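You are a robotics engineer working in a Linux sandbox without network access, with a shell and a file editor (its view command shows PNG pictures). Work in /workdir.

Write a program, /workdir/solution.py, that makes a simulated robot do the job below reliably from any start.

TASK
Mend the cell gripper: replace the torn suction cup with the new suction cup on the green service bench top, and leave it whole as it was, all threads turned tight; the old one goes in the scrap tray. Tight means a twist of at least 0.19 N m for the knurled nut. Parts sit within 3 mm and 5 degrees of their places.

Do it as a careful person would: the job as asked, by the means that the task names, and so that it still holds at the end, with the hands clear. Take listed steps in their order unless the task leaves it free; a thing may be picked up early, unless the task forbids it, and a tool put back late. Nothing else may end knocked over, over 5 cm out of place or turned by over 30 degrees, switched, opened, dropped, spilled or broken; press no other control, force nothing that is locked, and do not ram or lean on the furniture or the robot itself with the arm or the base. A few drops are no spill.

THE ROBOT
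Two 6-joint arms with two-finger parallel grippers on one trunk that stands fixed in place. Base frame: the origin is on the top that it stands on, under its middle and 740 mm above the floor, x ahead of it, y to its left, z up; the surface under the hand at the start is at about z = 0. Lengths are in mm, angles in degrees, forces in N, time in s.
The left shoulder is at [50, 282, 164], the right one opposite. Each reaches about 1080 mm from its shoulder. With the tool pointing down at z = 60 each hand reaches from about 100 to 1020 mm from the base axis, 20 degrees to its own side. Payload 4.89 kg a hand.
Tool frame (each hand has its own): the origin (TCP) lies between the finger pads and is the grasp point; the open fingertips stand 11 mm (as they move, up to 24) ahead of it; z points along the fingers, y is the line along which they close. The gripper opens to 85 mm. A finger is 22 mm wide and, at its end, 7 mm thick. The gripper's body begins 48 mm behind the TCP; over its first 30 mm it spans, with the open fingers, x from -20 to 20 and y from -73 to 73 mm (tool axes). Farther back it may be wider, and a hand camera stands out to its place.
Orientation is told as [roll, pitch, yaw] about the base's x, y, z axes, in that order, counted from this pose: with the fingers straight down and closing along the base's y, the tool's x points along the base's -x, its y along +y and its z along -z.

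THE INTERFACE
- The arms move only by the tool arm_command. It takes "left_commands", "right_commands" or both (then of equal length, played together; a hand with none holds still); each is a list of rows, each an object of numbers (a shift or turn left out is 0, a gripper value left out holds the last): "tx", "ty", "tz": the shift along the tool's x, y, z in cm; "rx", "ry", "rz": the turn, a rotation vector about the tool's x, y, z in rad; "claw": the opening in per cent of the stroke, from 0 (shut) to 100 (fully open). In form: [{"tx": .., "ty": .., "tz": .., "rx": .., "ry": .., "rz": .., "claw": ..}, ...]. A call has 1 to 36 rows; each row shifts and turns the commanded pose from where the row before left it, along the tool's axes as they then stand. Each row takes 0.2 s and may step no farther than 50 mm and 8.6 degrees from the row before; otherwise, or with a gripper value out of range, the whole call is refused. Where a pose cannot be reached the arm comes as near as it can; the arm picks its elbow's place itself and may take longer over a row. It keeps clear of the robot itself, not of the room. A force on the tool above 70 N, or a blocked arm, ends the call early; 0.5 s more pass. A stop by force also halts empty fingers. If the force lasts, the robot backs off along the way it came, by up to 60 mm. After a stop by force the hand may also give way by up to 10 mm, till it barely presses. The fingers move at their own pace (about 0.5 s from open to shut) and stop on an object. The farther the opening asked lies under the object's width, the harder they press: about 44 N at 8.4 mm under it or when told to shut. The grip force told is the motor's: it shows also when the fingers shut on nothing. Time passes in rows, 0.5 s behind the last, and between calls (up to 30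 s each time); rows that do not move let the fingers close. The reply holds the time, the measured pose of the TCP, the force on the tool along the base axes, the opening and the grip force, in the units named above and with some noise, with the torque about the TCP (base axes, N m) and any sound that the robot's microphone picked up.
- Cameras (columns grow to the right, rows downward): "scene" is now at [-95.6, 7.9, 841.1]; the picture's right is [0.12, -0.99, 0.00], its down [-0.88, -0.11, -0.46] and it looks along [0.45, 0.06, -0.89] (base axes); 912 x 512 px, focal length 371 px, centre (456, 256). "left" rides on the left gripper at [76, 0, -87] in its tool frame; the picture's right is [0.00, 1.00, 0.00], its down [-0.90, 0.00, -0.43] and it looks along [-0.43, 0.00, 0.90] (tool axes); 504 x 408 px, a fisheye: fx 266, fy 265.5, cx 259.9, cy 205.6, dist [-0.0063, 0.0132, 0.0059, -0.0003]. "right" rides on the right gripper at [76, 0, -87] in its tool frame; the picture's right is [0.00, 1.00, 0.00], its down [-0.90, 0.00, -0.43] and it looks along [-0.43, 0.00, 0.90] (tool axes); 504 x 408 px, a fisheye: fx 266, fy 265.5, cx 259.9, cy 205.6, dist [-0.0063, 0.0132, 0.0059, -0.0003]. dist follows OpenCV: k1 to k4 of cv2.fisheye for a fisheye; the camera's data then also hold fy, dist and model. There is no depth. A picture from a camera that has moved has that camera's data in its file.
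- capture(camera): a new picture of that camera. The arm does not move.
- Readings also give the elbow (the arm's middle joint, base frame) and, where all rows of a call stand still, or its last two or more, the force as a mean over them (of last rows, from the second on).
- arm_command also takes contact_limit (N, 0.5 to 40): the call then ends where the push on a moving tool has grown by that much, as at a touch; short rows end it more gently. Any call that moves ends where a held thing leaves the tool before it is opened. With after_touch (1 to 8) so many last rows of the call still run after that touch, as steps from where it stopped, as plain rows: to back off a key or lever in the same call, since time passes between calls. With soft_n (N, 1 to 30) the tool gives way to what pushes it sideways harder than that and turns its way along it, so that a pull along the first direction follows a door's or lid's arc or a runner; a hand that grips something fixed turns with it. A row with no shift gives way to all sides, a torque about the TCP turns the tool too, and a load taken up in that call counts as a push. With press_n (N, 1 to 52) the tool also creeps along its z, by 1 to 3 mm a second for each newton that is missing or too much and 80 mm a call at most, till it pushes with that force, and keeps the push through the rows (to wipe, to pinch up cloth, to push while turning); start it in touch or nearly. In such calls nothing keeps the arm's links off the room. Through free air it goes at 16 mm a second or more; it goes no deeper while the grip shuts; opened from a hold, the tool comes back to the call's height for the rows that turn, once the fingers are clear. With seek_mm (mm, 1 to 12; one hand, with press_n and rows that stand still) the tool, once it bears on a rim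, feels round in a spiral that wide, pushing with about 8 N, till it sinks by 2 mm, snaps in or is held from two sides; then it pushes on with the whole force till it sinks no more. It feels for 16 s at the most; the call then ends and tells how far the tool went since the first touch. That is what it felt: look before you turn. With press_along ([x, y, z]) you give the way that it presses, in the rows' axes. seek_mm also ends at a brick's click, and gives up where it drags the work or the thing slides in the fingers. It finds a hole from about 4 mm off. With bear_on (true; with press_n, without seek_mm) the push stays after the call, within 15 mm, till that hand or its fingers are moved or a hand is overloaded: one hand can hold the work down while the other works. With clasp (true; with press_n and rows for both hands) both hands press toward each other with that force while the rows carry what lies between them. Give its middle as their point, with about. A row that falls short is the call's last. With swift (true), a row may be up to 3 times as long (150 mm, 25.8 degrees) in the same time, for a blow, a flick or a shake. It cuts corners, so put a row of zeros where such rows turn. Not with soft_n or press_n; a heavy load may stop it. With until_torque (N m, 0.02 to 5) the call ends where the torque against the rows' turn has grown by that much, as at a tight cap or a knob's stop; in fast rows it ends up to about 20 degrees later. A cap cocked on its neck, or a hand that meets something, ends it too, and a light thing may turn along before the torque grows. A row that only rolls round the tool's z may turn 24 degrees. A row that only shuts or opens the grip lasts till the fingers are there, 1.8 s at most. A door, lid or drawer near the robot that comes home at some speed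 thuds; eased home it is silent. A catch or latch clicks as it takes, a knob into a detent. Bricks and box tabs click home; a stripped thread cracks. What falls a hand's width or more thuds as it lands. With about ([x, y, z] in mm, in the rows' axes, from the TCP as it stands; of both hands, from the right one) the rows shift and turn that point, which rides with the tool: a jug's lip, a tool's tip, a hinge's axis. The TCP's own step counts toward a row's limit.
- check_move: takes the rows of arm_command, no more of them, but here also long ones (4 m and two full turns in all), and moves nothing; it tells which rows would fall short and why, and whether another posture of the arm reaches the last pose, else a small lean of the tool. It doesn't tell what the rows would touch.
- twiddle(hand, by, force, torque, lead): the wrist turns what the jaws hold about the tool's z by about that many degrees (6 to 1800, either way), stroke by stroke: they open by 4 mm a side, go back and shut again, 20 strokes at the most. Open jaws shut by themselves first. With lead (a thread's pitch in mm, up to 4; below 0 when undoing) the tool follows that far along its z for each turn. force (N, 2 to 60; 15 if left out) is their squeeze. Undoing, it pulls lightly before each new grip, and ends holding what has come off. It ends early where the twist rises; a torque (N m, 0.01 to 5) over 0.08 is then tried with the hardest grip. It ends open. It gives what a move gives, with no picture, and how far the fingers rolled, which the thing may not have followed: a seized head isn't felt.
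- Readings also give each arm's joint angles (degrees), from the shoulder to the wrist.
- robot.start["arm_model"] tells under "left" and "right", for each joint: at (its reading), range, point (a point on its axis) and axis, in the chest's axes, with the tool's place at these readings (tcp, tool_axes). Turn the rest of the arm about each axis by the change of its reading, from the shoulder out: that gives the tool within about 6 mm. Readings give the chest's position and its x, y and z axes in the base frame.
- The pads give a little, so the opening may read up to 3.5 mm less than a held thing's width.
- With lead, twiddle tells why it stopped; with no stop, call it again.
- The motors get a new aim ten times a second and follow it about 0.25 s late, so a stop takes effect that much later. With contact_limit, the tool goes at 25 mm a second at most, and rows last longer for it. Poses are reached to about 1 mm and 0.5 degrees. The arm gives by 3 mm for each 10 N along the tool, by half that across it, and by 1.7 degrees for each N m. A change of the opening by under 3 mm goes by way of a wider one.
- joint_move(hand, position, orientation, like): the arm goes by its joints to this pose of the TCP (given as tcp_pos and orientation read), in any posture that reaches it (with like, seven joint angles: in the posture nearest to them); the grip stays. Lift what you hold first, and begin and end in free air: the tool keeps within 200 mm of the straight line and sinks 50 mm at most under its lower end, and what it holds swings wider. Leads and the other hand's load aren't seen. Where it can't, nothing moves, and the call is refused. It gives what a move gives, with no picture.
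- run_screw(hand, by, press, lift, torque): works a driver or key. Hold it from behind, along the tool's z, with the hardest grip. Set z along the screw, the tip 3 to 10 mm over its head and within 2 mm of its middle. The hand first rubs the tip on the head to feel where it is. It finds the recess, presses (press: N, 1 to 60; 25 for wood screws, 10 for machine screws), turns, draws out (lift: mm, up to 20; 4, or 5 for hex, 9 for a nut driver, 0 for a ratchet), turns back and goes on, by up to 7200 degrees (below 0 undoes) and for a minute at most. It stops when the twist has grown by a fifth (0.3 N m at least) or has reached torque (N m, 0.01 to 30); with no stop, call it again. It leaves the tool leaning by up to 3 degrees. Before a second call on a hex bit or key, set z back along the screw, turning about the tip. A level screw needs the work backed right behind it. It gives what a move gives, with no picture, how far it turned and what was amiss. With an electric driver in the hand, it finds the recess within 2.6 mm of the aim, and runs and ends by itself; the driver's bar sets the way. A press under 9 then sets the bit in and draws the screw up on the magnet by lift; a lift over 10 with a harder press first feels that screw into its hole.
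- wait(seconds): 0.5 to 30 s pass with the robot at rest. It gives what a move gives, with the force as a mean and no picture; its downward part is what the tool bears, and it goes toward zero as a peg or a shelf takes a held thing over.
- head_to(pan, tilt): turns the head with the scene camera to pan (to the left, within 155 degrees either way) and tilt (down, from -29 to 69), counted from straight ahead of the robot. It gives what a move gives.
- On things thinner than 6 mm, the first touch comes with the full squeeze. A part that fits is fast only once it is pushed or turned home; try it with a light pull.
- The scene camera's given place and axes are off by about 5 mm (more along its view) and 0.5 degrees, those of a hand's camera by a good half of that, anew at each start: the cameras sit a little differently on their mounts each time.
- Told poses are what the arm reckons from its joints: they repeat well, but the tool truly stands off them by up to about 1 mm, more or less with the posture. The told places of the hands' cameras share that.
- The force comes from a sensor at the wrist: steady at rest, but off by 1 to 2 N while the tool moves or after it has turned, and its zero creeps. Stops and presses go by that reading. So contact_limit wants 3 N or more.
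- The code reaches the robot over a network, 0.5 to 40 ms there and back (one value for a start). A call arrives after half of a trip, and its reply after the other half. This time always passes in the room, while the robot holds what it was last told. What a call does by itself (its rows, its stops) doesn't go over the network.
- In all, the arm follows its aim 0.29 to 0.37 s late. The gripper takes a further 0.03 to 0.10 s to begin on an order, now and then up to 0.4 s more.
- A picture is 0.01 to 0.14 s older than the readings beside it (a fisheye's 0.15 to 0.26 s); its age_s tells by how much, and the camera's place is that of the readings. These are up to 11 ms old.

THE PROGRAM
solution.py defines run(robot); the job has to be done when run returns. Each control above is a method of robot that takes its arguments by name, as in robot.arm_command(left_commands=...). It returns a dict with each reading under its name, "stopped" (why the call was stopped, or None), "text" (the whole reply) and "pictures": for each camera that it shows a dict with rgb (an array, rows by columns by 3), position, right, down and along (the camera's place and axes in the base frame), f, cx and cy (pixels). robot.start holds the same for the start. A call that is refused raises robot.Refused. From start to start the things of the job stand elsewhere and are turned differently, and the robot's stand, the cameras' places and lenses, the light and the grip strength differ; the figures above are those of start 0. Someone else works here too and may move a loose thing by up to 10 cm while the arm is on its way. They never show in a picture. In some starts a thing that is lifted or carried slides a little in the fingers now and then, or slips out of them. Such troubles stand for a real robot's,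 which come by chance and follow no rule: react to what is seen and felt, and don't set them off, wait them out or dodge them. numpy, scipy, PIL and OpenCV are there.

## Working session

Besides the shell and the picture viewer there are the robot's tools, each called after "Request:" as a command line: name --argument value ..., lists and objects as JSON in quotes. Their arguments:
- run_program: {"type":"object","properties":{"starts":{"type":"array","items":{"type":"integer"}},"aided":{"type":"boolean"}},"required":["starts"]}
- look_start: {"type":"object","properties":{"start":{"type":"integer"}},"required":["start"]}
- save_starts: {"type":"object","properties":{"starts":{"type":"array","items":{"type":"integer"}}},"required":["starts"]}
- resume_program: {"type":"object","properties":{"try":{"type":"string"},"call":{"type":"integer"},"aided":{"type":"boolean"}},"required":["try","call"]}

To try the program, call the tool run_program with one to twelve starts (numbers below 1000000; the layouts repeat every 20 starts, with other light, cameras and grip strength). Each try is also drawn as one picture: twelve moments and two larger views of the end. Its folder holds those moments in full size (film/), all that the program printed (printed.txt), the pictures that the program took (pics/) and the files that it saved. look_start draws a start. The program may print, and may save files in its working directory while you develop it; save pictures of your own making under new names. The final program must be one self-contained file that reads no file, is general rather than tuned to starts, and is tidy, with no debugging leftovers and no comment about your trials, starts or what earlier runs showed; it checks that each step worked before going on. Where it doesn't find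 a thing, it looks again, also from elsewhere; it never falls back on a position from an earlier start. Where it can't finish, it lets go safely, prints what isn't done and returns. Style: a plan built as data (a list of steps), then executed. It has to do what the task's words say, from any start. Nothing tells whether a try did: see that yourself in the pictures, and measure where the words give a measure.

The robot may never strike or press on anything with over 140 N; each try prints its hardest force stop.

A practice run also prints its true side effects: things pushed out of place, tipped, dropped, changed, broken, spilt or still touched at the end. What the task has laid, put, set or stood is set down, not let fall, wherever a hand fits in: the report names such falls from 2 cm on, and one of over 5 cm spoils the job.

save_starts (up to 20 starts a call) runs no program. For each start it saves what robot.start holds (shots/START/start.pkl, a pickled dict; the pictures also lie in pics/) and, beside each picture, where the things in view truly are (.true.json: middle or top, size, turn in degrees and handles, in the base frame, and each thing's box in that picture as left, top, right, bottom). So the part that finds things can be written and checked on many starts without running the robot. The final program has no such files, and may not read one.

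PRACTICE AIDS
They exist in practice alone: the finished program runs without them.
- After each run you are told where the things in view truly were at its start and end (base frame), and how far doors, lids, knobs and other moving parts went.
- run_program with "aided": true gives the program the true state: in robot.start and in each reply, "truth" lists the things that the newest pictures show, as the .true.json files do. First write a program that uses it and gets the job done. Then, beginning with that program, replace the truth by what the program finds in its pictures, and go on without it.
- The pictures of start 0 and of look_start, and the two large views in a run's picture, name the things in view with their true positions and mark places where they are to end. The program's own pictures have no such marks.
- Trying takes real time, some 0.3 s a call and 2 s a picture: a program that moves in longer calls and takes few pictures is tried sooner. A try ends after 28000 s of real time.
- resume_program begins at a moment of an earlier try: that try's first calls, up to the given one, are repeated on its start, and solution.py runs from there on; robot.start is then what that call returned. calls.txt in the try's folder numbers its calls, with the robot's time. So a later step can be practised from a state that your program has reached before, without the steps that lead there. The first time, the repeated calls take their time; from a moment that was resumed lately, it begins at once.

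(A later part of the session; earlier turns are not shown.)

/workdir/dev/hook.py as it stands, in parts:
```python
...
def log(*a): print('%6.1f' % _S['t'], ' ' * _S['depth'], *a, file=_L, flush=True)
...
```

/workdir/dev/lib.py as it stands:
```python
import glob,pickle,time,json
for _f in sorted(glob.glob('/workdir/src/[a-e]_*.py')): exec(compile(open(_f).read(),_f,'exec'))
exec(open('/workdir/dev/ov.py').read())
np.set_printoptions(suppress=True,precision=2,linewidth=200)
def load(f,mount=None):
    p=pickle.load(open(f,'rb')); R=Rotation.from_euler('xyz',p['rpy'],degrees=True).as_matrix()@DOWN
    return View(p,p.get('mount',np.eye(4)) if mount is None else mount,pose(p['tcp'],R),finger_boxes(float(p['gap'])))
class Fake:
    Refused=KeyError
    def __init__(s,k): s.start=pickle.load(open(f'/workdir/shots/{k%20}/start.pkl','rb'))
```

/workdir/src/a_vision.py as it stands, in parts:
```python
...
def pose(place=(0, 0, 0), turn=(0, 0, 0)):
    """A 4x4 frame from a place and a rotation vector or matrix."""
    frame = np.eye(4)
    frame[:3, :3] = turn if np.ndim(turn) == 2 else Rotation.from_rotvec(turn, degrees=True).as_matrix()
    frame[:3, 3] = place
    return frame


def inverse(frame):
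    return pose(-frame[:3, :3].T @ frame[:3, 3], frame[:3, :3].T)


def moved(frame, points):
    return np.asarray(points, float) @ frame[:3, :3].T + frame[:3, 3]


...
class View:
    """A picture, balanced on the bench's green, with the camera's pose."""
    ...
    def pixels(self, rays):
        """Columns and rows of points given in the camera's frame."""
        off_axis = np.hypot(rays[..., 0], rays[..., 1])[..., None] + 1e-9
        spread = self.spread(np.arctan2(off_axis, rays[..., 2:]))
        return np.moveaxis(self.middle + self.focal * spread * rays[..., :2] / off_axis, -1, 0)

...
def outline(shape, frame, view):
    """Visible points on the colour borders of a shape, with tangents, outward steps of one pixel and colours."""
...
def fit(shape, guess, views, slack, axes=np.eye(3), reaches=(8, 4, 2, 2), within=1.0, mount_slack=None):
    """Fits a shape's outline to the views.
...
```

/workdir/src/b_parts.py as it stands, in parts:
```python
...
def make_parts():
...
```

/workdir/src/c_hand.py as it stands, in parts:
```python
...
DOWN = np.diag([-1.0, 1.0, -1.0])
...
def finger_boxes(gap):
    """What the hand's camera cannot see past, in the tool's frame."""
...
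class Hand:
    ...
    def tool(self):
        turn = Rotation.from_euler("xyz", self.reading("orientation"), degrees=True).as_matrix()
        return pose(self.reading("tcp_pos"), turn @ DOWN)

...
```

```bash
cd /workdir; for s in 5 10 15; do echo == $s; grep -E "> locate|< spot|> look_pair|> seat|> scrap|> map|fit 2" runs/012_start$s/log.txt | sed -E 's/ +/ /g' | cut -c1-130; done
```

```text
== 5
 26.9 > map_bench .
 26.9 > look_pair . [369.2 20.8 0. ] 290 (-15,0,15)
 36.0 fit 2 (6,6,0,0,0,8) (<[ 319.1 -117.2 0. ] tilt 0.0 yaw 152.9>,0.952)
 36.0 fit 2 (6,6,0,0,0,8) (<[ 319.1 -117.1 0. ] tilt 0.0 yaw 152.9>,0.952)
 36.0 fit 2 (6,6,0,0,0,8) (<[ 319.1 -117.2 0. ] tilt 0.0 yaw 152.9>,0.952)
 36.0 fit 2 (6,6,0,0,0,8) (<[ 319.1 -117.1 0. ] tilt 0.0 yaw 153.0>,0.952)
 36.0 fit 2 (3,3,0.2,0,0,3) (<[ 319.1 -117.2 -0.2] tilt 0.0 yaw 152.9>,0.948)
 36.0 < spot <[ 319.1 -117.2 -0.2] tilt 0.0 yaw 152.9>
 36.0 > locate . new cup
 36.0 > look_pair . [259.2 20.8 0. ] 290 (315,360,405)
 42.4 fit 2 (6,6,8,12,12,8) (<[219.4 77.9 -1.1] tilt 0.5 yaw -3.1>,0.924)
 42.4 fit 2 (6,6,8,12,12,8) (<[208.5 109.7 7.3] tilt 41.8 yaw 27.0>,0.319)
 42.4 fit 2 (6,6,8,12,12,8) (<[202.4 81.8 4.5] tilt 23.2 yaw 72.7>,0.435)
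 42.4 fit 2 (6,6,8,12,12,8) (<[206.8 82.8 8.5] tilt 18.9 yaw 41.6>,0.429)
 42.4 fit 2 (3,3,0.2,0,0,3) (<[219.5 78. -0. ] tilt 0.0 yaw -3.1>,0.923)
 42.4 < spot <[219.5 78. -0. ] tilt 0.0 yaw -3.1>
 42.4 > look_pair . [219.5 78. 45. ] 160 .
 49.0 fit 2 (6,6,8,12,12,8) (<[219.1 78.1 0.1] tilt 0.6 yaw 0.0>,0.848)
 49.0 fit 2 (6,6,8,12,12,8) (<[219.3 77.7 0.3] tilt 1.1 yaw -140.0>,0.848)
 49.0 fit 2 (6,6,8,12,12,8) (<[219.4 67.3 1.7] tilt 13.0 yaw -150.5>,0.361)
 49.0 fit 2 (6,6,8,12,12,8) (<[210.1 54.6 2.6] tilt 33.3 yaw 151.3>,0.318)
 49.0 fit 2 (3,3,0.2,0,0,3) (<[219.3 78.6 -0. ] tilt 0.0 yaw 0.0>,0.808)
 49.0 < spot <[219.3 78.6 -0. ] tilt 0.0 yaw 0.0>
 189.8 > scrap . torn cup
 189.8 > locate . tray
 189.8 > look_pair . [ 319.1 -117.2 27.8] 160 .
 197.8 fit 2 (6,6,0,0,0,8) (<[ 318.5 -116.4 0. ] tilt 0.0 yaw 153.2>,0.866)
 197.8 fit 2 (6,6,0,0,0,8) (<[ 318.5 -116.4 0. ] tilt 0.0 yaw 153.2>,0.861)
 197.8 fit 2 (6,6,0,0,0,8) (<[ 319.4 -114.7 0. ] tilt 0.0 yaw 152.8>,0.861)
 197.8 fit 2 (6,6,0,0,0,8) (<[ 318.4 -116.4 0. ] tilt 0.0 yaw 153.3>,0.861)
 197.8 fit 2 (3,3,0.2,0,0,3) (<[ 318.5 -116.4 -0. ] tilt 0.0 yaw 153.2>,0.861)
 197.8 < spot <[ 318.5 -116.4 -0. ] tilt 0.0 yaw 153.2>
 227.3 > locate . tray
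 227.3 > look_pair . [ 318.5 -116.4 28. ] 160 .
 234.9 fit 2 (6,6,0,0,0,8) (<[ 318.2 -116.5 0. ] tilt 0.0 yaw 153.1>,0.83)
 234.9 fit 2 (6,6,0,0,0,8) (<[ 318.2 -116.6 0. ] tilt 0.0 yaw 153.2>,0.83)
 234.9 fit 2 (6,6,0,0,0,8) (<[ 319.1 -114.7 0. ] tilt 0.0 yaw 152.7>,0.789)
 234.9 fit 2 (6,6,0,0,0,8) (<[ 318.2 -116.6 0. ] tilt 0.0 yaw 153.2>,0.789)
 234.9 fit 2 (3,3,0.2,0,0,3) (<[ 318.2 -116.5 -0. ] tilt 0.0 yaw 153.1>,0.82)
 234.9 < spot <[ 318.2 -116.5 -0. ] tilt 0.0 yaw 153.1>
 234.9 > seat . new cup
 234.9 > locate . new cup
 234.9 > look_pair . [219.3 78.6 45. ] 160 .
 241.7 fit 2 (6,6,8,12,12,8) (<[368.9 58.6 64. ] tilt 0.6 yaw -0.1>,0.95)
 241.7 fit 2 (6,6,8,12,12,8) (<[408.9 48.5 75.3] tilt 56.3 yaw -107.3>,0.486)
 241.7 fit 2 (6,6,8,12,12,8) (<[410.1 41.5 58.2] tilt 39.4 yaw -129.1>,0.406)
 241.7 fit 2 (6,6,8,12,12,8) (<[410.3 67.1 76.2] tilt 57.9 yaw -74.6>,0.527)
 241.7 fit 2 (6,6,8,12,12,8) (<[219. 79.2 -0.1] tilt 0.9 yaw 0.0>,0.888)
 241.7 fit 2 (6,6,8,12,12,8) (<[219. 79.4 0.2] tilt 1.1 yaw 1.2>,0.901)
 241.7 fit 2 (6,6,8,12,12,8) (<[228.6 103. 7.4] tilt 31.5 yaw -12.6>,0.234)
 241.7 fit 2 (6,6,8,12,12,8) (<[213.4 97.4 4.1] tilt 23.1 yaw 10.4>,0.275)
 241.7 fit 2 (6,6,8,12,12,8) (<[369.4 79.7 64. ] tilt 0.4 yaw 0.1>,0.963)
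 241.7 fit 2 (6,6,8,12,12,8) (<[406.6 85.2 71.4] tilt 50.5 yaw -106.5>,0.477)
 241.7 fit 2 (6,6,8,12,12,8) (<[407.8 85.3 72.8] tilt 52.5 yaw -98.5>,0.515)
 241.7 fit 2 (6,6,8,12,12,8) (<[409.2 53.2 74. ] tilt 57.5 yaw -132.4>,0.299)
 241.7 fit 2 (3,3,0.2,0,0,3) (<[369.4 79.7 0. ] tilt 0.0 yaw 0.1>,0)
 241.7 < spot <[369.4 79.7 64. ] tilt 0.4 yaw 0.1>
 241.7 > look_pair . [369.4 79.3 109. ] 160 .
 250.7 fit 2 (6,6,8,12,12,8) (<[220.6 78.5 1.1] tilt 0.6 yaw -0.0>,0.919)
 250.7 fit 2 (6,6,8,12,12,8) (<[246.1 77.4 9.2] tilt 37.3 yaw -82.8>,0.422)
 250.7 fit 2 (6,6,8,12,12,8) (<[243.4 75.6 7.2] tilt 34.0 yaw -92.0>,0.473)
 250.7 fit 2 (6,6,8,12,12,8) (<[242.8 78. 7.1] tilt 32.0 yaw -89.9>,0.451)
 250.7 fit 2 (3,3,0.2,0,0,3) (<[219.7 78.6 0.1] tilt 0.0 yaw -0.0>,0.904)
 250.7 < spot <[219.7 78.6 0.1] tilt 0.0 yaw -0.0>
 250.7 > look_pair . [219.7 78.6 45.1] 160 .
 257.6 fit 2 (6,6,8,12,12,8) (<[370.3 58.8 63.7] tilt 0.9 yaw 0.0>,0.907)
 257.6 fit 2 (6,6,8,12,12,8) (<[356.4 55.8 63.5] tilt 22.5 yaw 110.2>,0.633)
 257.6 fit 2 (6,6,8,12,12,8) (<[363.1 58.8 62.9] tilt 10.6 yaw 68.0>,0.781)
 257.6 fit 2 (6,6,8,12,12,8) (<[409.2 48.2 75. ] tilt 56.4 yaw -107.5>,0.505)
 257.6 fit 2 (6,6,8,12,12,8) (<[219.2 79.1 0.6] tilt 0.7 yaw 0.0>,0.934)
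 257.6 fit 2 (6,6,8,12,12,8) (<[219.6 79.5 0.8] tilt 1.3 yaw -10.5>,0.843)
 257.6 fit 2 (6,6,8,12,12,8) (<[219.1 79.4 0.9] tilt 1.0 yaw 0.3>,0.907)
 257.6 fit 2 (6,6,8,12,12,8) (<[214.6 89.6 2. ] tilt 13.8 yaw 10.3>,0.319)
 257.6 fit 2 (6,6,8,12,12,8) (<[369.8 79.7 63.9] tilt 0.5 yaw 0.0>,0.97)
 257.6 fit 2 (6,6,8,12,12,8) (<[409.7 86.1 75.4] tilt 56.3 yaw -90.8>,0.533)
 257.6 fit 2 (6,6,8,12,12,8) (<[406.9 85.4 70.9] tilt 50.4 yaw -106.8>,0.5)
 257.6 fit 2 (6,6,8,12,12,8) (<[408.4 79.4 72.2] tilt 52.2 yaw -101.8>,0.437)
 257.6 fit 2 (3,3,0.2,0,0,3) (<[369.8 79.7 0. ] tilt 0.0 yaw 0.0>,0)
 257.6 < spot <[369.8 79.7 63.9] tilt 0.5 yaw 0.0>
 257.6 > look_pair . [259.2 20.8 0. ] 290 (315,360,405)
 267.7 fit 2 (6,6,8,12,12,8) (<[219.1 78.3 -0.2] tilt 0.8 yaw 0.1>,0.915)
 267.7 fit 2 (6,6,8,12,12,8) (<[207.8 107.6 2.7] tilt 39.4 yaw 19.3>,0.426)
 267.7 fit 2 (6,6,8,12,12,8) (<[211.3 106.3 4.4] tilt 36.8 yaw 11.4>,0.385)
 267.7 fit 2 (6,6,8,12,12,8) (<[205.3 109.2 1.6] tilt 42.4 yaw 26.2>,0.399)
 267.7 fit 2 (3,3,0.2,0,0,3) (<[219.5 78.6 0. ] tilt 0.0 yaw 0.1>,0.905)
 267.7 < spot <[219.5 78.6 0. ] tilt 0.0 yaw 0.1>
 267.7 > look_pair . [219.5 78.6 45. ] 160 .
 274.0 fit 2 (6,6,8,12,12,8) (<[219.4 78.7 -0. ] tilt 0.1 yaw -0.0>,0.921)
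 274.0 fit 2 (6,6,8,12,12,8) (<[246.8 90.6 10. ] tilt 36.7 yaw -61.7>,0.213)
 274.0 fit 2 (6,6,8,12,12,8) (<[219.6 78.8 0.1] tilt 0.3 yaw -50.0>,0.848)
 274.0 fit 2 (6,6,8,12,12,8) (<[218.1 79.4 0.9] tilt 1.8 yaw 71.2>,0.695)
 274.0 fit 2 (3,3,0.2,0,0,3) (<[219.4 78.7 0. ] tilt 0.0 yaw -0.0>,0.92)
 274.0 < spot <[219.4 78.7 0. ] tilt 0.0 yaw -0.0>
 313.0 > seat . plate
 313.0 > locate . plate
 313.0 > look_pair . [528. 20. 8.] 160 .
 321.8 fit 2 (6,6,8,12,12,8) (<[528.2 20.3 0.1] tilt 0.4 yaw 90.0>,0.943)
 321.8 fit 2 (6,6,8,12,12,8) (<[527.5 20.3 7.2] tilt 171.2 yaw 90.0>,0.796)
 321.8 fit 2 (6,6,8,12,12,8) (<[528.2 20.3 0.1] tilt 0.4 yaw 90.0>,0.943)
 321.8 fit 2 (6,6,8,12,12,8) (<[528.2 20.3 0.1] tilt 0.4 yaw 90.0>,0.943)
 321.8 fit 2 (3,3,0.2,0,0,3) (<[528.2 20.3 0. ] tilt 0.0 yaw 90.0>,0.937)
 321.8 < spot <[528.2 20.3 0. ] tilt 0.0 yaw 90.0>
 356.7 > locate . nut
 356.7 > look_pair . [216. -4. 15.] 160 .
 364.4 fit 2 (6,6,8,12,12,8) (<[215.5 -5.3 0.6] tilt 1.1 yaw -1.9>,1)
 364.4 fit 2 (6,6,8,12,12,8) (<[215.7 -2.6 0.8] tilt 10.9 yaw -2.6>,1)
 364.4 fit 2 (6,6,8,12,12,8) (<[215.4 -2.8 0.8] tilt 10.2 yaw 6.9>,1)
 364.4 fit 2 (6,6,8,12,12,8) (<[215.2 -3.1 0.8] tilt 9.4 yaw 16.6>,1)
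 364.4 fit 2 (6,6,8,12,12,8) (<[344.6 -4.2 67.3] tilt 40.0 yaw 90.0>,0)
 364.4 fit 2 (6,6,8,12,12,8) (<[344.8 -5.9 67.3] tilt 40.0 yaw 100.0>,0)
 364.4 fit 2 (6,6,8,12,12,8) (<[344.2 -1.9 66.8] tilt 45.1 yaw 82.2>,1)
 364.4 fit 2 (6,6,8,12,12,8) (<[345.2 -7.5 67.3] tilt 40.0 yaw 110.0>,0)
 364.4 fit 2 (6,6,8,12,12,8) (<[282.9 166.4 102.6] tilt 0.0 yaw 0.0>,0)
 364.4 fit 2 (6,6,8,12,12,8) (<[282.9 176.1 106.1] tilt 40.0 yaw 0.0>,0)
 364.4 fit 2 (6,6,8,12,12,8) (<[281.3 175.9 106.1] tilt 40.0 yaw 10.0>,0)
 364.4 fit 2 (6,6,8,12,12,8) (<[279.6 175.5 106.1] tilt 40.0 yaw 20.0>,0)
 364.4 fit 2 (6,6,8,12,12,8) (<[376. 318.8 0. ] tilt 0.0 yaw 0.0>,0)
 364.4 fit 2 (6,6,8,12,12,8) (<[375.3 327. 4.5] tilt 40.0 yaw 0.0>,0)
 364.4 fit 2 (6,6,8,12,12,8) (<[373.6 326.8 4.5] tilt 40.0 yaw 10.0>,0)
 364.4 fit 2 (6,6,8,12,12,8) (<[372. 326.4 4.5] tilt 40.0 yaw 20.0>,0)
 364.4 fit 2 (3,3,0.2,0,0,3) (<[215.7 -5.3 -0. ] tilt 0.0 yaw -2.9>,1)
 364.4 < spot <[215.7 -5.3 -0. ] tilt 0.0 yaw -2.9>
== 10
 26.9 > map_bench .
 26.9 > look_pair . [417.8 20.6 0. ] 290 (-15,0,15)
 35.9 fit 2 (6,6,0,0,0,8) (<[ 458.5 -102.4 0. ] tilt 0.0 yaw 0.8>,0.929)
 35.9 fit 2 (6,6,0,0,0,8) (<[ 458.5 -102.4 0. ] tilt 0.0 yaw -179.2>,0.929)
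 35.9 fit 2 (6,6,0,0,0,8) (<[ 458.5 -102.4 0. ] tilt 0.0 yaw 0.9>,0.929)
 35.9 fit 2 (6,6,0,0,0,8) (<[ 460.7 -103.2 0. ] tilt 0.0 yaw 72.3>,0.396)
 35.9 fit 2 (3,3,0.2,0,0,3) (<[ 458.5 -102.4 -0. ] tilt 0.0 yaw 0.8>,0.929)
 35.9 < spot <[ 458.5 -102.4 -0. ] tilt 0.0 yaw 0.8>
 35.9 > locate . new cup
 35.9 > look_pair . [307.8 20.6 0. ] 290 (315,360,405)
 41.9 fit 2 (6,6,8,12,12,8) (<[278. 102.2 -1.9] tilt 0.6 yaw 7.4>,0.801)
 41.9 fit 2 (6,6,8,12,12,8) (<[270.5 111.2 2.1] tilt 14.2 yaw 40.9>,0.509)
 41.9 fit 2 (6,6,8,12,12,8) (<[255.7 128.6 8.9] tilt 42.7 yaw 41.6>,0.263)
 41.9 fit 2 (6,6,8,12,12,8) (<[278.6 123.5 18.7] tilt 34.1 yaw 16.9>,0.404)
 41.9 fit 2 (3,3,0.2,0,0,3) (<[277.9 102.1 -0. ] tilt 0.0 yaw 7.4>,0.774)
 41.9 < spot <[277.9 102.1 -0. ] tilt 0.0 yaw 7.4>
 41.9 > look_pair . [277.9 102.1 45. ] 160 .
 48.3 fit 2 (6,6,8,12,12,8) (<[277.3 101.9 0.2] tilt 0.7 yaw -0.0>,0.894)
 48.3 fit 2 (6,6,8,12,12,8) (<[277.4 101.9 0.4] tilt 0.8 yaw -139.8>,0.895)
 48.3 fit 2 (6,6,8,12,12,8) (<[277.5 101.9 0.5] tilt 0.7 yaw -130.0>,0.889)
 48.3 fit 2 (6,6,8,12,12,8) (<[278.5 95.3 0.7] tilt 8.2 yaw -150.3>,0.4)
 48.3 fit 2 (3,3,0.2,0,0,3) (<[277.5 102.4 0. ] tilt 0.0 yaw -139.8>,0.895)
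 48.3 < spot <[277.5 102.4 0. ] tilt 0.0 yaw -139.8>
 190.5 > scrap . torn cup
 190.5 > locate . tray
 190.5 > look_pair . [ 458.5 -102.4 28. ] 160 .
 198.5 fit 2 (6,6,0,0,0,8) (<[ 458.9 -101.8 0. ] tilt 0.0 yaw 0.7>,0.903)
 198.5 fit 2 (6,6,0,0,0,8) (<[ 458.8 -101.8 0. ] tilt 0.0 yaw 0.7>,0.887)
 198.5 fit 2 (6,6,0,0,0,8) (<[ 458.8 -101.8 0. ] tilt 0.0 yaw -179.4>,0.897)
 198.5 fit 2 (6,6,0,0,0,8) (<[ 458.6 -101.6 0. ] tilt 0.0 yaw 179.4>,0.646)
 198.5 fit 2 (3,3,0.2,0,0,3) (<[ 458.9 -101.8 -0. ] tilt 0.0 yaw 0.7>,0.903)
 198.5 < spot <[ 458.9 -101.8 -0. ] tilt 0.0 yaw 0.7>
 227.0 > locate . tray
 227.0 > look_pair . [ 458.9 -101.8 28. ] 160 .
 234.4 fit 2 (6,6,0,0,0,8) (<[ 458.5 -102. 0. ] tilt 0.0 yaw 0.9>,0.881)
 234.4 fit 2 (6,6,0,0,0,8) (<[ 458.5 -102. 0. ] tilt 0.0 yaw 0.9>,0.881)
 234.4 fit 2 (6,6,0,0,0,8) (<[ 458.5 -102. 0. ] tilt 0.0 yaw -179.2>,0.881)
 234.4 fit 2 (6,6,0,0,0,8) (<[ 458.6 -102.1 0. ] tilt 0.0 yaw 1.0>,0.876)
 234.4 fit 2 (3,3,0.2,0,0,3) (<[ 458.5 -102. 0. ] tilt 0.0 yaw 0.9>,0.887)
 234.4 < spot <[ 458.5 -102. 0. ] tilt 0.0 yaw 0.9>
 234.4 > seat . new cup
 234.4 > locate . new cup
 234.4 > look_pair . [277.5 102.4 45. ] 160 .
 241.4 fit 2 (6,6,8,12,12,8) (<[277.4 103.1 0.1] tilt 0.7 yaw 0.1>,0.914)
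 241.4 fit 2 (6,6,8,12,12,8) (<[277.3 103.4 0.4] tilt 1.2 yaw 10.4>,0.934)
 241.4 fit 2 (6,6,8,12,12,8) (<[278.1 126.5 6.8] tilt 28.2 yaw 0.1>,0.281)
 241.4 fit 2 (6,6,8,12,12,8) (<[275.4 108.2 0.6] tilt 7.0 yaw 20.4>,0.428)
 241.4 fit 2 (3,3,0.2,0,0,3) (<[277.5 102.7 0. ] tilt 0.0 yaw 10.4>,0.901)
 241.4 < spot <[277.5 102.7 0. ] tilt 0.0 yaw 10.4>
 273.5 > seat . plate
 273.5 > locate . plate
 273.5 > look_pair . [576. 68. 8.] 160 .
 281.3 fit 2 (6,6,8,12,12,8) (<[575.7 69.1 0.3] tilt 0.3 yaw 89.8>,0.937)
 281.3 fit 2 (6,6,8,12,12,8) (<[575.3 68.9 7.2] tilt 173.7 yaw 89.8>,0.832)
 281.3 fit 2 (6,6,8,12,12,8) (<[575.7 69.1 0.3] tilt 0.3 yaw 89.8>,0.937)
 281.3 fit 2 (6,6,8,12,12,8) (<[575.7 69.1 0.3] tilt 0.3 yaw 89.8>,0.937)
 281.3 fit 2 (3,3,0.2,0,0,3) (<[575.7 69. 0. ] tilt 0.0 yaw 89.8>,0.926)
 281.3 < spot <[575.7 69. 0. ] tilt 0.0 yaw 89.8>
 315.8 > locate . nut
 315.8 > look_pair . [288. 20. 15.] 160 .
 322.8 fit 2 (6,6,8,12,12,8) (<[388.8 16.8 69.3] tilt 58.0 yaw 88.5>,0.808)
 322.8 fit 2 (6,6,8,12,12,8) (<[393.2 10.8 67.3] tilt 48.1 yaw 98.1>,0.538)
 322.8 fit 2 (6,6,8,12,12,8) (<[390.6 16.4 68.5] tilt 52.1 yaw 83.5>,0.717)
 322.8 fit 2 (6,6,8,12,12,8) (<[388.9 24.7 70.6] tilt 56.5 yaw 74.7>,0.885)
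 322.8 fit 2 (6,6,8,12,12,8) (<[287.7 19.7 0.3] tilt 1.0 yaw 2.2>,1)
 322.8 fit 2 (6,6,8,12,12,8) (<[287.5 23. 0.7] tilt 12.5 yaw -2.0>,1)
 322.8 fit 2 (6,6,8,12,12,8) (<[287.2 22.9 0.6] tilt 12.1 yaw 7.3>,1)
 322.8 fit 2 (6,6,8,12,12,8) (<[287. 22.7 0.6] tilt 11.5 yaw 16.6>,1)
 322.8 fit 2 (3,3,0.2,0,0,3) (<[287.6 20. -0. ] tilt 0.0 yaw 3.7>,1)
 322.8 < spot <[287.6 20. -0. ] tilt 0.0 yaw 3.7>
== 15
 26.0 > map_bench .
 26.0 > look_pair . [268.7 21.5 0. ] 290 (-15,0,15)
 35.1 fit 2 (6,6,0,0,0,8) (<[ 254.4 -128.9 0. ] tilt 0.0 yaw 3.5>,0.967)
 35.1 fit 2 (6,6,0,0,0,8) (<[ 254.4 -128.9 0. ] tilt 0.0 yaw 3.5>,0.967)
 35.1 fit 2 (6,6,0,0,0,8) (<[ 254.4 -128.9 0. ] tilt 0.0 yaw 3.5>,0.967)
 35.1 fit 2 (6,6,0,0,0,8) (<[ 254.4 -128.9 0. ] tilt 0.0 yaw -176.6>,0.963)
 35.1 fit 2 (3,3,0.2,0,0,3) (<[ 254.4 -129. -0.1] tilt 0.0 yaw 3.4>,0.967)
 35.1 < spot <[ 254.4 -129. -0.1] tilt 0.0 yaw 3.4>
 35.1 fit 2 (6,6,8,12,12,8) (<[161.7 -39. -1.9] tilt 5.3 yaw 4.8>,0.621)
 35.1 fit 2 (6,6,8,12,12,8) (<[144.4 -58. 6.7] tilt 41.0 yaw 141.1>,0.371)
 35.1 fit 2 (6,6,8,12,12,8) (<[143.9 -56.7 7.2] tilt 40.4 yaw 132.3>,0.38)
 35.1 fit 2 (6,6,8,12,12,8) (<[142.2 -52.1 7.7] tilt 38.7 yaw 119.2>,0.393)
 35.1 fit 2 (3,3,0.2,0,0,3) (<[165.7 -36. -0. ] tilt 0.0 yaw 4.8>,0.68)
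 35.1 < spot <[165.7 -36. -0. ] tilt 0.0 yaw 4.8>
 176.4 > scrap . torn cup
 176.4 > locate . tray
 176.4 > look_pair . [ 254.4 -129. 27.9] 160 .
 184.8 fit 2 (6,6,0,0,0,8) (<[ 254.6 -129.4 0. ] tilt 0.0 yaw 3.8>,0.929)
 184.8 fit 2 (6,6,0,0,0,8) (<[ 254.6 -129.4 0. ] tilt 0.0 yaw 3.8>,0.924)
 184.8 fit 2 (6,6,0,0,0,8) (<[ 254.7 -129.4 0. ] tilt 0.0 yaw 3.9>,0.929)
 184.8 fit 2 (6,6,0,0,0,8) (<[ 254.6 -129.4 0. ] tilt 0.0 yaw -176.2>,0.929)
 184.8 fit 2 (3,3,0.2,0,0,3) (<[ 254.6 -129.4 -0. ] tilt 0.0 yaw 3.8>,0.929)
 184.8 < spot <[ 254.6 -129.4 -0. ] tilt 0.0 yaw 3.8>
 213.8 > locate . tray
 213.8 > look_pair . [ 254.6 -129.4 28. ] 160 .
 221.2 fit 2 (6,6,0,0,0,8) (<[ 254.4 -129.7 0. ] tilt 0.0 yaw 3.9>,0.943)
 221.2 fit 2 (6,6,0,0,0,8) (<[ 254.4 -129.7 0. ] tilt 0.0 yaw 3.9>,0.943)
 221.2 fit 2 (6,6,0,0,0,8) (<[ 254.4 -129.7 0. ] tilt 0.0 yaw -176.2>,0.938)
 221.2 fit 2 (6,6,0,0,0,8) (<[ 254.4 -129.7 0. ] tilt 0.0 yaw 4.0>,0.943)
 221.2 fit 2 (3,3,0.2,0,0,3) (<[ 254.4 -129.7 0. ] tilt 0.0 yaw 3.9>,0.943)
 221.2 < spot <[ 254.4 -129.7 0. ] tilt 0.0 yaw 3.9>
 221.2 > seat . new cup
 221.2 > locate . new cup
 221.2 > look_pair . [165.7 -36. 45. ] 160 .
 228.8 fit 2 (6,6,8,12,12,8) (<[165.9 -37.7 0.2] tilt 0.5 yaw -0.0>,0.862)
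 228.8 fit 2 (6,6,8,12,12,8) (<[179.3 -48. 3.7] tilt 20.3 yaw -121.0>,0.24)
 228.8 fit 2 (6,6,8,12,12,8) (<[166.3 -37.8 0.8] tilt 1.3 yaw -109.5>,0.82)
 228.8 fit 2 (6,6,8,12,12,8) (<[172.2 -62.3 3. ] tilt 34.1 yaw -170.4>,0.279)
 228.8 fit 2 (6,6,8,12,12,8) (<[265.3 68. 98.5] tilt 37.1 yaw -70.3>,0.252)
 228.8 fit 2 (6,6,8,12,12,8) (<[270.8 79.2 138.5] tilt 90.5 yaw -45.0>,0.412)
 228.8 fit 2 (6,6,8,12,12,8) (<[265.1 70.7 96.7] tilt 36.2 yaw -54.7>,0.264)
 228.8 fit 2 (6,6,8,12,12,8) (<[276.7 86.2 135.5] tilt 94.8 yaw -44.7>,0.42)
 228.8 fit 2 (3,3,0.2,0,0,3) (<[165.7 -37.5 0. ] tilt 0.0 yaw -0.0>,0.873)
 228.8 < spot <[165.7 -37.5 0. ] tilt 0.0 yaw -0.0>
 262.7 > seat . plate
 262.7 > locate . plate
 262.7 > look_pair . [432. 92. 8.] 160 .
 270.1 fit 2 (6,6,8,12,12,8) (<[431.9 90.5 0.4] tilt 1.3 yaw 89.2>,0.921)
 270.1 fit 2 (6,6,8,12,12,8) (<[432.6 90.8 7.1] tilt 171.9 yaw 89.1>,0.75)
 270.1 fit 2 (6,6,8,12,12,8) (<[431.9 90.5 0.4] tilt 1.3 yaw 89.2>,0.921)
 270.1 fit 2 (6,6,8,12,12,8) (<[431.9 90.5 0.4] tilt 1.3 yaw 89.2>,0.921)
 270.1 fit 2 (3,3,0.2,0,0,3) (<[432.1 90.7 0. ] tilt 0.0 yaw 89.1>,0.869)
 270.1 < spot <[432.1 90.7 0. ] tilt 0.0 yaw 89.1>
 303.9 > locate . nut
 303.9 > look_pair . [408. -52. 15.] 160 .
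 311.1 fit 2 (6,6,8,12,12,8) (<[299.1 -26.8 68.5] tilt 62.2 yaw -91.0>,1)
 311.1 fit 2 (6,6,8,12,12,8) (<[298.9 -30.5 68.5] tilt 61.7 yaw -95.9>,1)
 311.1 fit 2 (6,6,8,12,12,8) (<[299.1 -20.8 68.1] tilt 63.2 yaw -85.9>,1)
 311.1 fit 2 (6,6,8,12,12,8) (<[299.2 -30.4 68.5] tilt 62.8 yaw -101.9>,0.893)
 311.1 fit 2 (6,6,8,12,12,8) (<[408.7 -52.4 0.7] tilt 1.4 yaw 2.5>,1)
 311.1 fit 2 (6,6,8,12,12,8) (<[408.8 -50.8 1. ] tilt 7.7 yaw 2.9>,1)
 311.1 fit 2 (6,6,8,12,12,8) (<[408.6 -50.7 0.9] tilt 7.7 yaw 13.1>,1)
 311.1 fit 2 (6,6,8,12,12,8) (<[408.1 -50.7 0.9] tilt 7.7 yaw 16.2>,1)
 311.1 < spot <[299.1 -26.8 68.5] tilt 62.2 yaw -91.0>
 311.1 > look_pair . [285.8 -26.4 75.5] 160 .
 318.2 fit 2 (6,6,8,12,12,8) (<[408.1 -53.8 2.1] tilt 0.7 yaw 2.5>,0.986)
 318.2 fit 2 (6,6,8,12,12,8) (<[408.2 -53.1 2.2] tilt 2.0 yaw 2.0>,1)
 318.2 fit 2 (6,6,8,12,12,8) (<[408. -53.1 2.2] tilt 1.8 yaw 12.0>,1)
 318.2 fit 2 (6,6,8,12,12,8) (<[407.9 -53.2 2.3] tilt 1.5 yaw 22.0>,1)
 318.2 fit 2 (6,6,8,12,12,8) (<[ 16.6 -27.2 46.7] tilt 65.0 yaw 30.7>,0.652)
 318.2 fit 2 (6,6,8,12,12,8) (<[ 15.8 -27.5 45.7] tilt 66.2 yaw 27.6>,0.652)
 318.2 fit 2 (6,6,8,12,12,8) (<[ 18.3 -52.1 45. ] tilt 67.9 yaw 172.1>,0.545)
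 318.2 fit 2 (6,6,8,12,12,8) (<[ 20.1 -51.8 45. ] tilt 67.7 yaw 176.1>,0.558)
 318.2 fit 2 (3,3,0.2,0,0,3) (<[408.9 -54.1 0.1] tilt 0.0 yaw 2.1>,0.972)
 318.2 < spot <[408.9 -54.1 0.1] tilt 0.0 yaw 2.1>
 318.2 > look_pair . [408.9 -54.1 15.1] 160 .
 324.8 fit 2 (6,6,8,12,12,8) (<[298.6 -26.2 68.4] tilt 58.2 yaw -90.1>,1)
 324.8 fit 2 (6,6,8,12,12,8) (<[299.8 -27. 69.5] tilt 61.6 yaw -95.7>,0.871)
 324.8 fit 2 (6,6,8,12,12,8) (<[300.1 -23.8 69.7] tilt 62.3 yaw -83.5>,0.967)
 324.8 fit 2 (6,6,8,12,12,8) (<[298.1 -25.5 69.8] tilt 53.5 yaw -101.6>,0.706)
 324.8 fit 2 (6,6,8,12,12,8) (<[408.9 -53.1 0.7] tilt 1.3 yaw 2.1>,1)
 324.8 fit 2 (6,6,8,12,12,8) (<[408.9 -51.4 0.8] tilt 6.1 yaw -2.3>,1)
 324.8 fit 2 (6,6,8,12,12,8) (<[408.7 -51.5 0.7] tilt 5.7 yaw 7.7>,1)
 324.8 fit 2 (6,6,8,12,12,8) (<[408.5 -51.6 0.7] tilt 5.3 yaw 17.7>,1)
 324.8 < spot <[298.6 -26.2 68.4] tilt 58.2 yaw -90.1>
 324.8 > look_pair . [158.7 21.5 0. ] 290 (315,360,405)
 333.9 fit 2 (6,6,8,12,12,8) (<[237.7 425.6 13.7] tilt 15.0 yaw 120.2>,0.732)
 333.9 fit 2 (6,6,8,12,12,8) (<[250.7 436.3 8.7] tilt 18.3 yaw -23.7>,0.716)
 333.9 fit 2 (6,6,8,12,12,8) (<[251.3 432.8 10.6] tilt 21.7 yaw -80.8>,0.716)
 333.9 fit 2 (6,6,8,12,12,8) (<[251.4 434. 9.9] tilt 21.4 yaw -71.3>,0.698)
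 333.9 fit 2 (6,6,8,12,12,8) (<[406.4 -54.4 -1.1] tilt 8.6 yaw 0.2>,0.986)
 333.9 fit 2 (6,6,8,12,12,8) (<[406.1 -53.5 -0.4] tilt 9.4 yaw -1.4>,0.958)
 333.9 fit 2 (6,6,8,12,12,8) (<[405.2 -54.7 0.3] tilt 9.2 yaw 141.8>,0.979)
 333.9 fit 2 (6,6,8,12,12,8) (<[405.3 -54.8 0.1] tilt 9.2 yaw 151.8>,0.986)
 333.9 fit 2 (3,3,0.2,0,0,3) (<[407.3 -54.8 -0. ] tilt 0.0 yaw 0.2>,0.924)
 333.9 < spot <[407.3 -54.8 -0. ] tilt 0.0 yaw 0.2>
 333.9 > look_pair . [407.3 -54.8 15. ] 160 .
 340.8 fit 2 (6,6,8,12,12,8) (<[292.5 -25.3 -18. ] tilt 50.8 yaw 108.6>,0.528)
 340.8 fit 2 (6,6,8,12,12,8) (<[309.4 -24.7 -22.9] tilt 24.0 yaw 2.7>,0.632)
 340.8 fit 2 (6,6,8,12,12,8) (<[293.8 -20.4 -18.4] tilt 51.8 yaw 48.0>,0.542)
 340.8 fit 2 (6,6,8,12,12,8) (<[293.1 -21. -18.6] tilt 51.7 yaw 57.2>,0.604)
 340.8 fit 2 (6,6,8,12,12,8) (<[271.3 79.7 36.7] tilt 0.0 yaw 0.0>,0)
 340.8 fit 2 (6,6,8,12,12,8) (<[271.3 89.4 40.3] tilt 40.0 yaw 0.0>,0)
 340.8 fit 2 (6,6,8,12,12,8) (<[269.6 89.2 40.3] tilt 40.0 yaw 10.0>,0)
 340.8 fit 2 (6,6,8,12,12,8) (<[268. 88.8 40.3] tilt 40.0 yaw 20.0>,0)
 340.8 fit 2 (6,6,8,12,12,8) (<[407.7 -51.8 0.3] tilt 3.1 yaw 2.4>,1)
 340.8 fit 2 (6,6,8,12,12,8) (<[408.1 -50.4 0.5] tilt 8.5 yaw -3.0>,1)
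 340.8 fit 2 (6,6,8,12,12,8) (<[407.6 -50.6 0.5] tilt 7.8 yaw 7.4>,1)
 340.8 fit 2 (6,6,8,12,12,8) (<[407.2 -50.8 0.5] tilt 7.5 yaw 17.7>,1)
 340.8 fit 2 (3,3,0.2,0,0,3) (<[408.2 -52.4 -0. ] tilt 0.0 yaw 5.1>,0.972)
 340.8 < spot <[408.2 -52.4 -0. ] tilt 0.0 yaw 5.1>
```

```bash
cd /workdir; cat dev/ov.py; cat > dev/t1.py <<'E'
exec(open('/workdir/dev/lib.py').read())
P=make_parts()['new cup']; ims=[]
for f in ['012_start2/v018','012_start5/v030','012_start8/v018']:
    p=pickle.load(open(f'runs/{f}.pkl','rb')); R=Rotation.from_euler('xyz',p['rpy'],degrees=True).as_matrix()@DOWN; tool=pose(p['tcp'],R)
    v=View(p,p['mount'],tool,[(tool,finger_boxes(float(p['gap'])))])
    guess=tool@p['grip']; axes=tool[:3,:3]
    a=fit(P.shape, guess, [v], (1, 1, 0, 0, 0, 1), axes, (4, 2, 2)); b=fit(P.shape, guess, [v], (4, 1, 4, 0, 8, 1), axes, (12, 8, 4, 2, 2))
    im=cv2.resize(np.clip(v.image[130:260,210:310,::-1],0,255).astype(np.uint8),None,fx=6,fy=6,interpolation=cv2.INTER_CUBIC)
    for fr,c in ((a[0],(0,0,255)),(b[0],(0,255,0))):
        pts=outline(P.shape,fr,v)[0]; print(len(pts),end=' ')
        for x,y in v.pixels(moved(inverse(v.camera)@fr,pts)).T: cv2.circle(im,(int((x-210+.5)*6),int((y-130+.5)*6)),2,c,-1)
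    ims.append(im)
cv2.imwrite('/tmp/o.png',np.hstack(ims))
E
python3 dev/t1.py
```

```text
def overlay(shape,F,v,sc=4,reach=3,pad=12,size=None):
    pts,_,st,names=outline(shape,F,v)
    u,w=v.pixels(moved(inverse(v.camera)@F,pts))
    if len(u)==0: return np.zeros((50,50,3),np.uint8)
    x0,x1,y0,y1=max(int(u.min())-pad,0),int(u.max())+pad,max(int(w.min())-pad,0),int(w.max())+pad
    if size: sc=size/max(x1-x0,y1-y0)
    im=cv2.resize((255*np.clip(v.image[y0:y1,x0:x1,::-1]/255,0,1)**.8).astype(np.uint8),None,fx=sc,fy=sc,interpolation=cv2.INTER_CUBIC)
    for a,b in zip(u,w): cv2.circle(im,(int((a-x0+.5)*sc),int((b-y0+.5)*sc)),1,(0,255,255),-1)
    return im
def sheet(ims,cols,out):
    h=max(i.shape[0] for i in ims);w=max(i.shape[1] for i in ims);rows=-(-len(ims)//cols)
    W=np.zeros((rows*h,cols*w,3),np.uint8)
    for k,i in enumerate(ims): W[k//cols*h:k//cols*h+i.shape[0],k%cols*w:k%cols*w+i.shape[1]]=i
    cv2.imwrite(out,W)
48 45 45 44 46 46 
```

View /tmp/o.png

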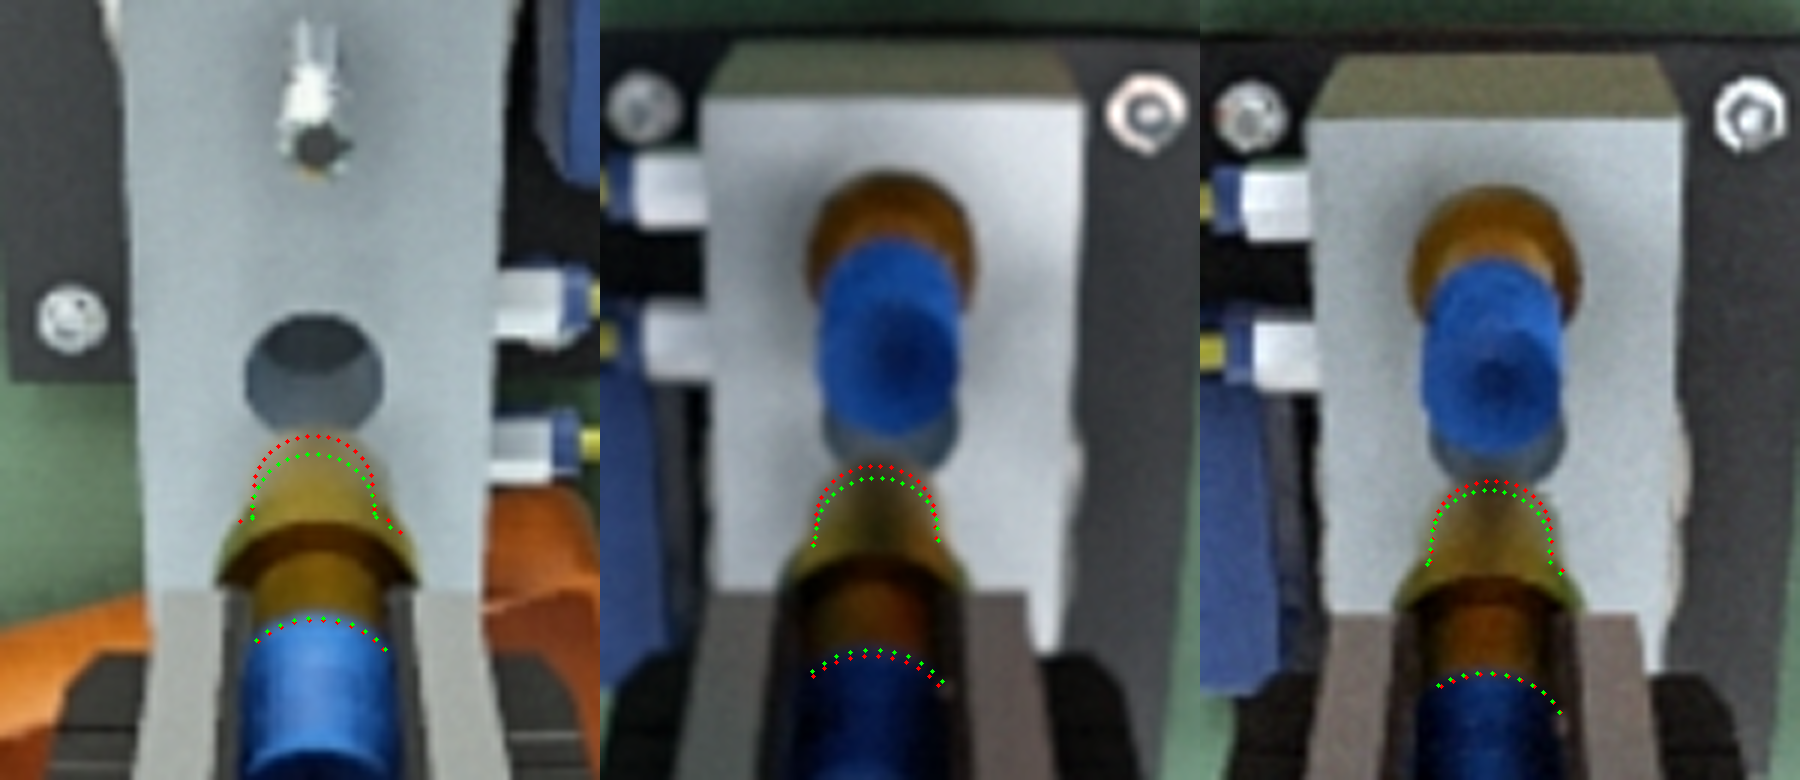

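```bash
cd /workdir; cat > dev/t2.py <<'E'
import re,glob
for d in sorted(glob.glob('runs/01[12]_*')):
    T=open(d+'/log.txt').read()
    if '> tighten' not in T: continue
    L=T[T.index('> tighten'):].split('\n'); tot=0; prev=None; first=None
    for l in L:
        if 'arm_' in l:
            v=[eval(x) for x in re.findall(r'\[[-0-9., ]+\]',l)[:4]]; gap,f=map(float,re.search(r'\] ([0-9.]+) ([-0-9.]+)',l).groups())
            if gap<30:
                if prev is not None: tot+=(prev-v[1][2]+5)%360-5
                prev=v[1][2]
            else: prev=None
        if '< twist' in l and float(l.split()[-1])>0.07 and first is None: first=tot
    pic=[l for l in T[:T.index('> tighten')].split('\n') if 'PIC' in l]
    print(d[5:],round(first),round(tot),re.search(r'knur[^;]*',pic[0]).group(0),re.search(r'knur[^;]*',pic[-1]).group(0))
E
python3 dev/t2.py; python3 - <<'E'
import pickle
p=pickle.load(open('/workdir/runs/012_start15/v002.pkl','rb'))
for o in p['truth']: print({k:v for k,v in o.items() if k not in('box','boxes')})
E
```

```text
011_start13 2230 2230 knur [368, -29, 115] t0 y-90.0 knur [367, -29, 155] t2 y-58.0
011_start16 2180 2219 knur [418, -79, 115] t0 y-90.0 knur [418, -79, 154] t1 y-42.0
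011_start7 2196 2215 knur [268, 21, 115] t0 y-90.0 knur [268, 21, 155] t2 y-53.0
012_start1 2206 2245 knur [318, -29, 115] t0 y-90.0 knur [318, -29, 155] t2 y-57.0
012_start10 2214 2253 knur [418, 21, 115] t0 y-90.0 knur [417, 20, 154] t1 y-42.0
012_start11 2189 2247 knur [418, 21, 115] t0 y-90.0 knur [418, 21, 155] t1 y-37.0
012_start12 2194 2213 knur [268, -29, 115] t0 y-90.0 knur [267, -29, 155] t1 y-56.0
012_start15 2181 2239 knur [268, 21, 115] t0 y-90.0 knur [268, 21, 154] t2 y-11.0
012_start17 2193 2232 knur [318, 21, 115] t0 y-90.0 knur [318, 22, 155] t1 y-57.0
012_start2 2175 2214 knur [268, -29, 115] t0 y-90.0 knur [269, -30, 155] t2 y-72.0
012_start4 2185 2224 knur [368, 21, 115] t0 y-90.0 knur [368, 22, 155] t1 y-55.0
012_start5 2197 2236 knur [368, 21, 115] t0 y-90.0 knur [367, 20, 155] t0 y-54.0
012_start6 2288 2494 knur [318, 21, 115] t0 y-90.0 knur [319, 21, 155] t2 y-55.0
012_start8 2203 2242 knur [418, 21, 115] t0 y-90.0 knur [419, 21, 155] t2 y-47.0
012_start9 2209 2287 knur [418, 21, 115] t0 y-90.0 knur [417, 21, 155] t1 y-40.0
{'name': 'suction cup', 'centre': [268.0, 59.0, 90.0], 'size': [18.0, 18.0, 52.0], 'yaw': -90.0, 'tilt': 0, 'foot_top_z': [64.0, 116.0]}
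{'name': 'suction cup', 'centre': [268.0, 80.0, 90.0], 'size': [18.0, 18.0, 52.0], 'yaw': -90.0, 'tilt': 0, 'foot_top_z': [64.0, 116.0]}
{'name': 'suction cup', 'centre': [165.0, -38.0, 26.0], 'size': [18.0, 18.0, 52.0], 'yaw': -149.0, 'tilt': 0, 'foot_top_z': [0.0, 52.0]}
{'name': 'suction cup', 'centre': [268.0, -37.0, 90.0], 'size': [18.0, 18.0, 52.0], 'yaw': -90.0, 'tilt': 0, 'foot_top_z': [64.0, 116.0]}
{'name': 'retaining plate', 'centre': [268.0, 21.0, 98.0], 'size': [150.0, 32.0, 20.0], 'yaw': -90.0, 'tilt': 0, 'foot_top_z': [88.0, 108.0]}
{'name': 'knurled nut', 'centre': [268.0, 21.0, 115.0], 'size': [26.0, 26.0, 15.0], 'yaw': -90.0, 'tilt': 0, 'foot_top_z': [108.0, 123.0]}
{'name': 'torn suction cup', 'centre': [268.0, -17.0, 90.0], 'size': [18.0, 18.0, 52.0], 'yaw': -90.0, 'tilt': 0, 'foot_top_z': [64.0, 116.0]}
{'name': 'grip scrap', 'top': [253.0, -129.0, 4.0], 'size': [124.0, 94.0], 'yaw': 4.0}
{'name': 'scrap tray', 'centre': [253.0, -129.0, 18.0], 'size': [130.0, 100.0, 35.0], 'yaw': 4.0, 'tilt': 0, 'foot_top_z': [0.0, 35.0]}
```

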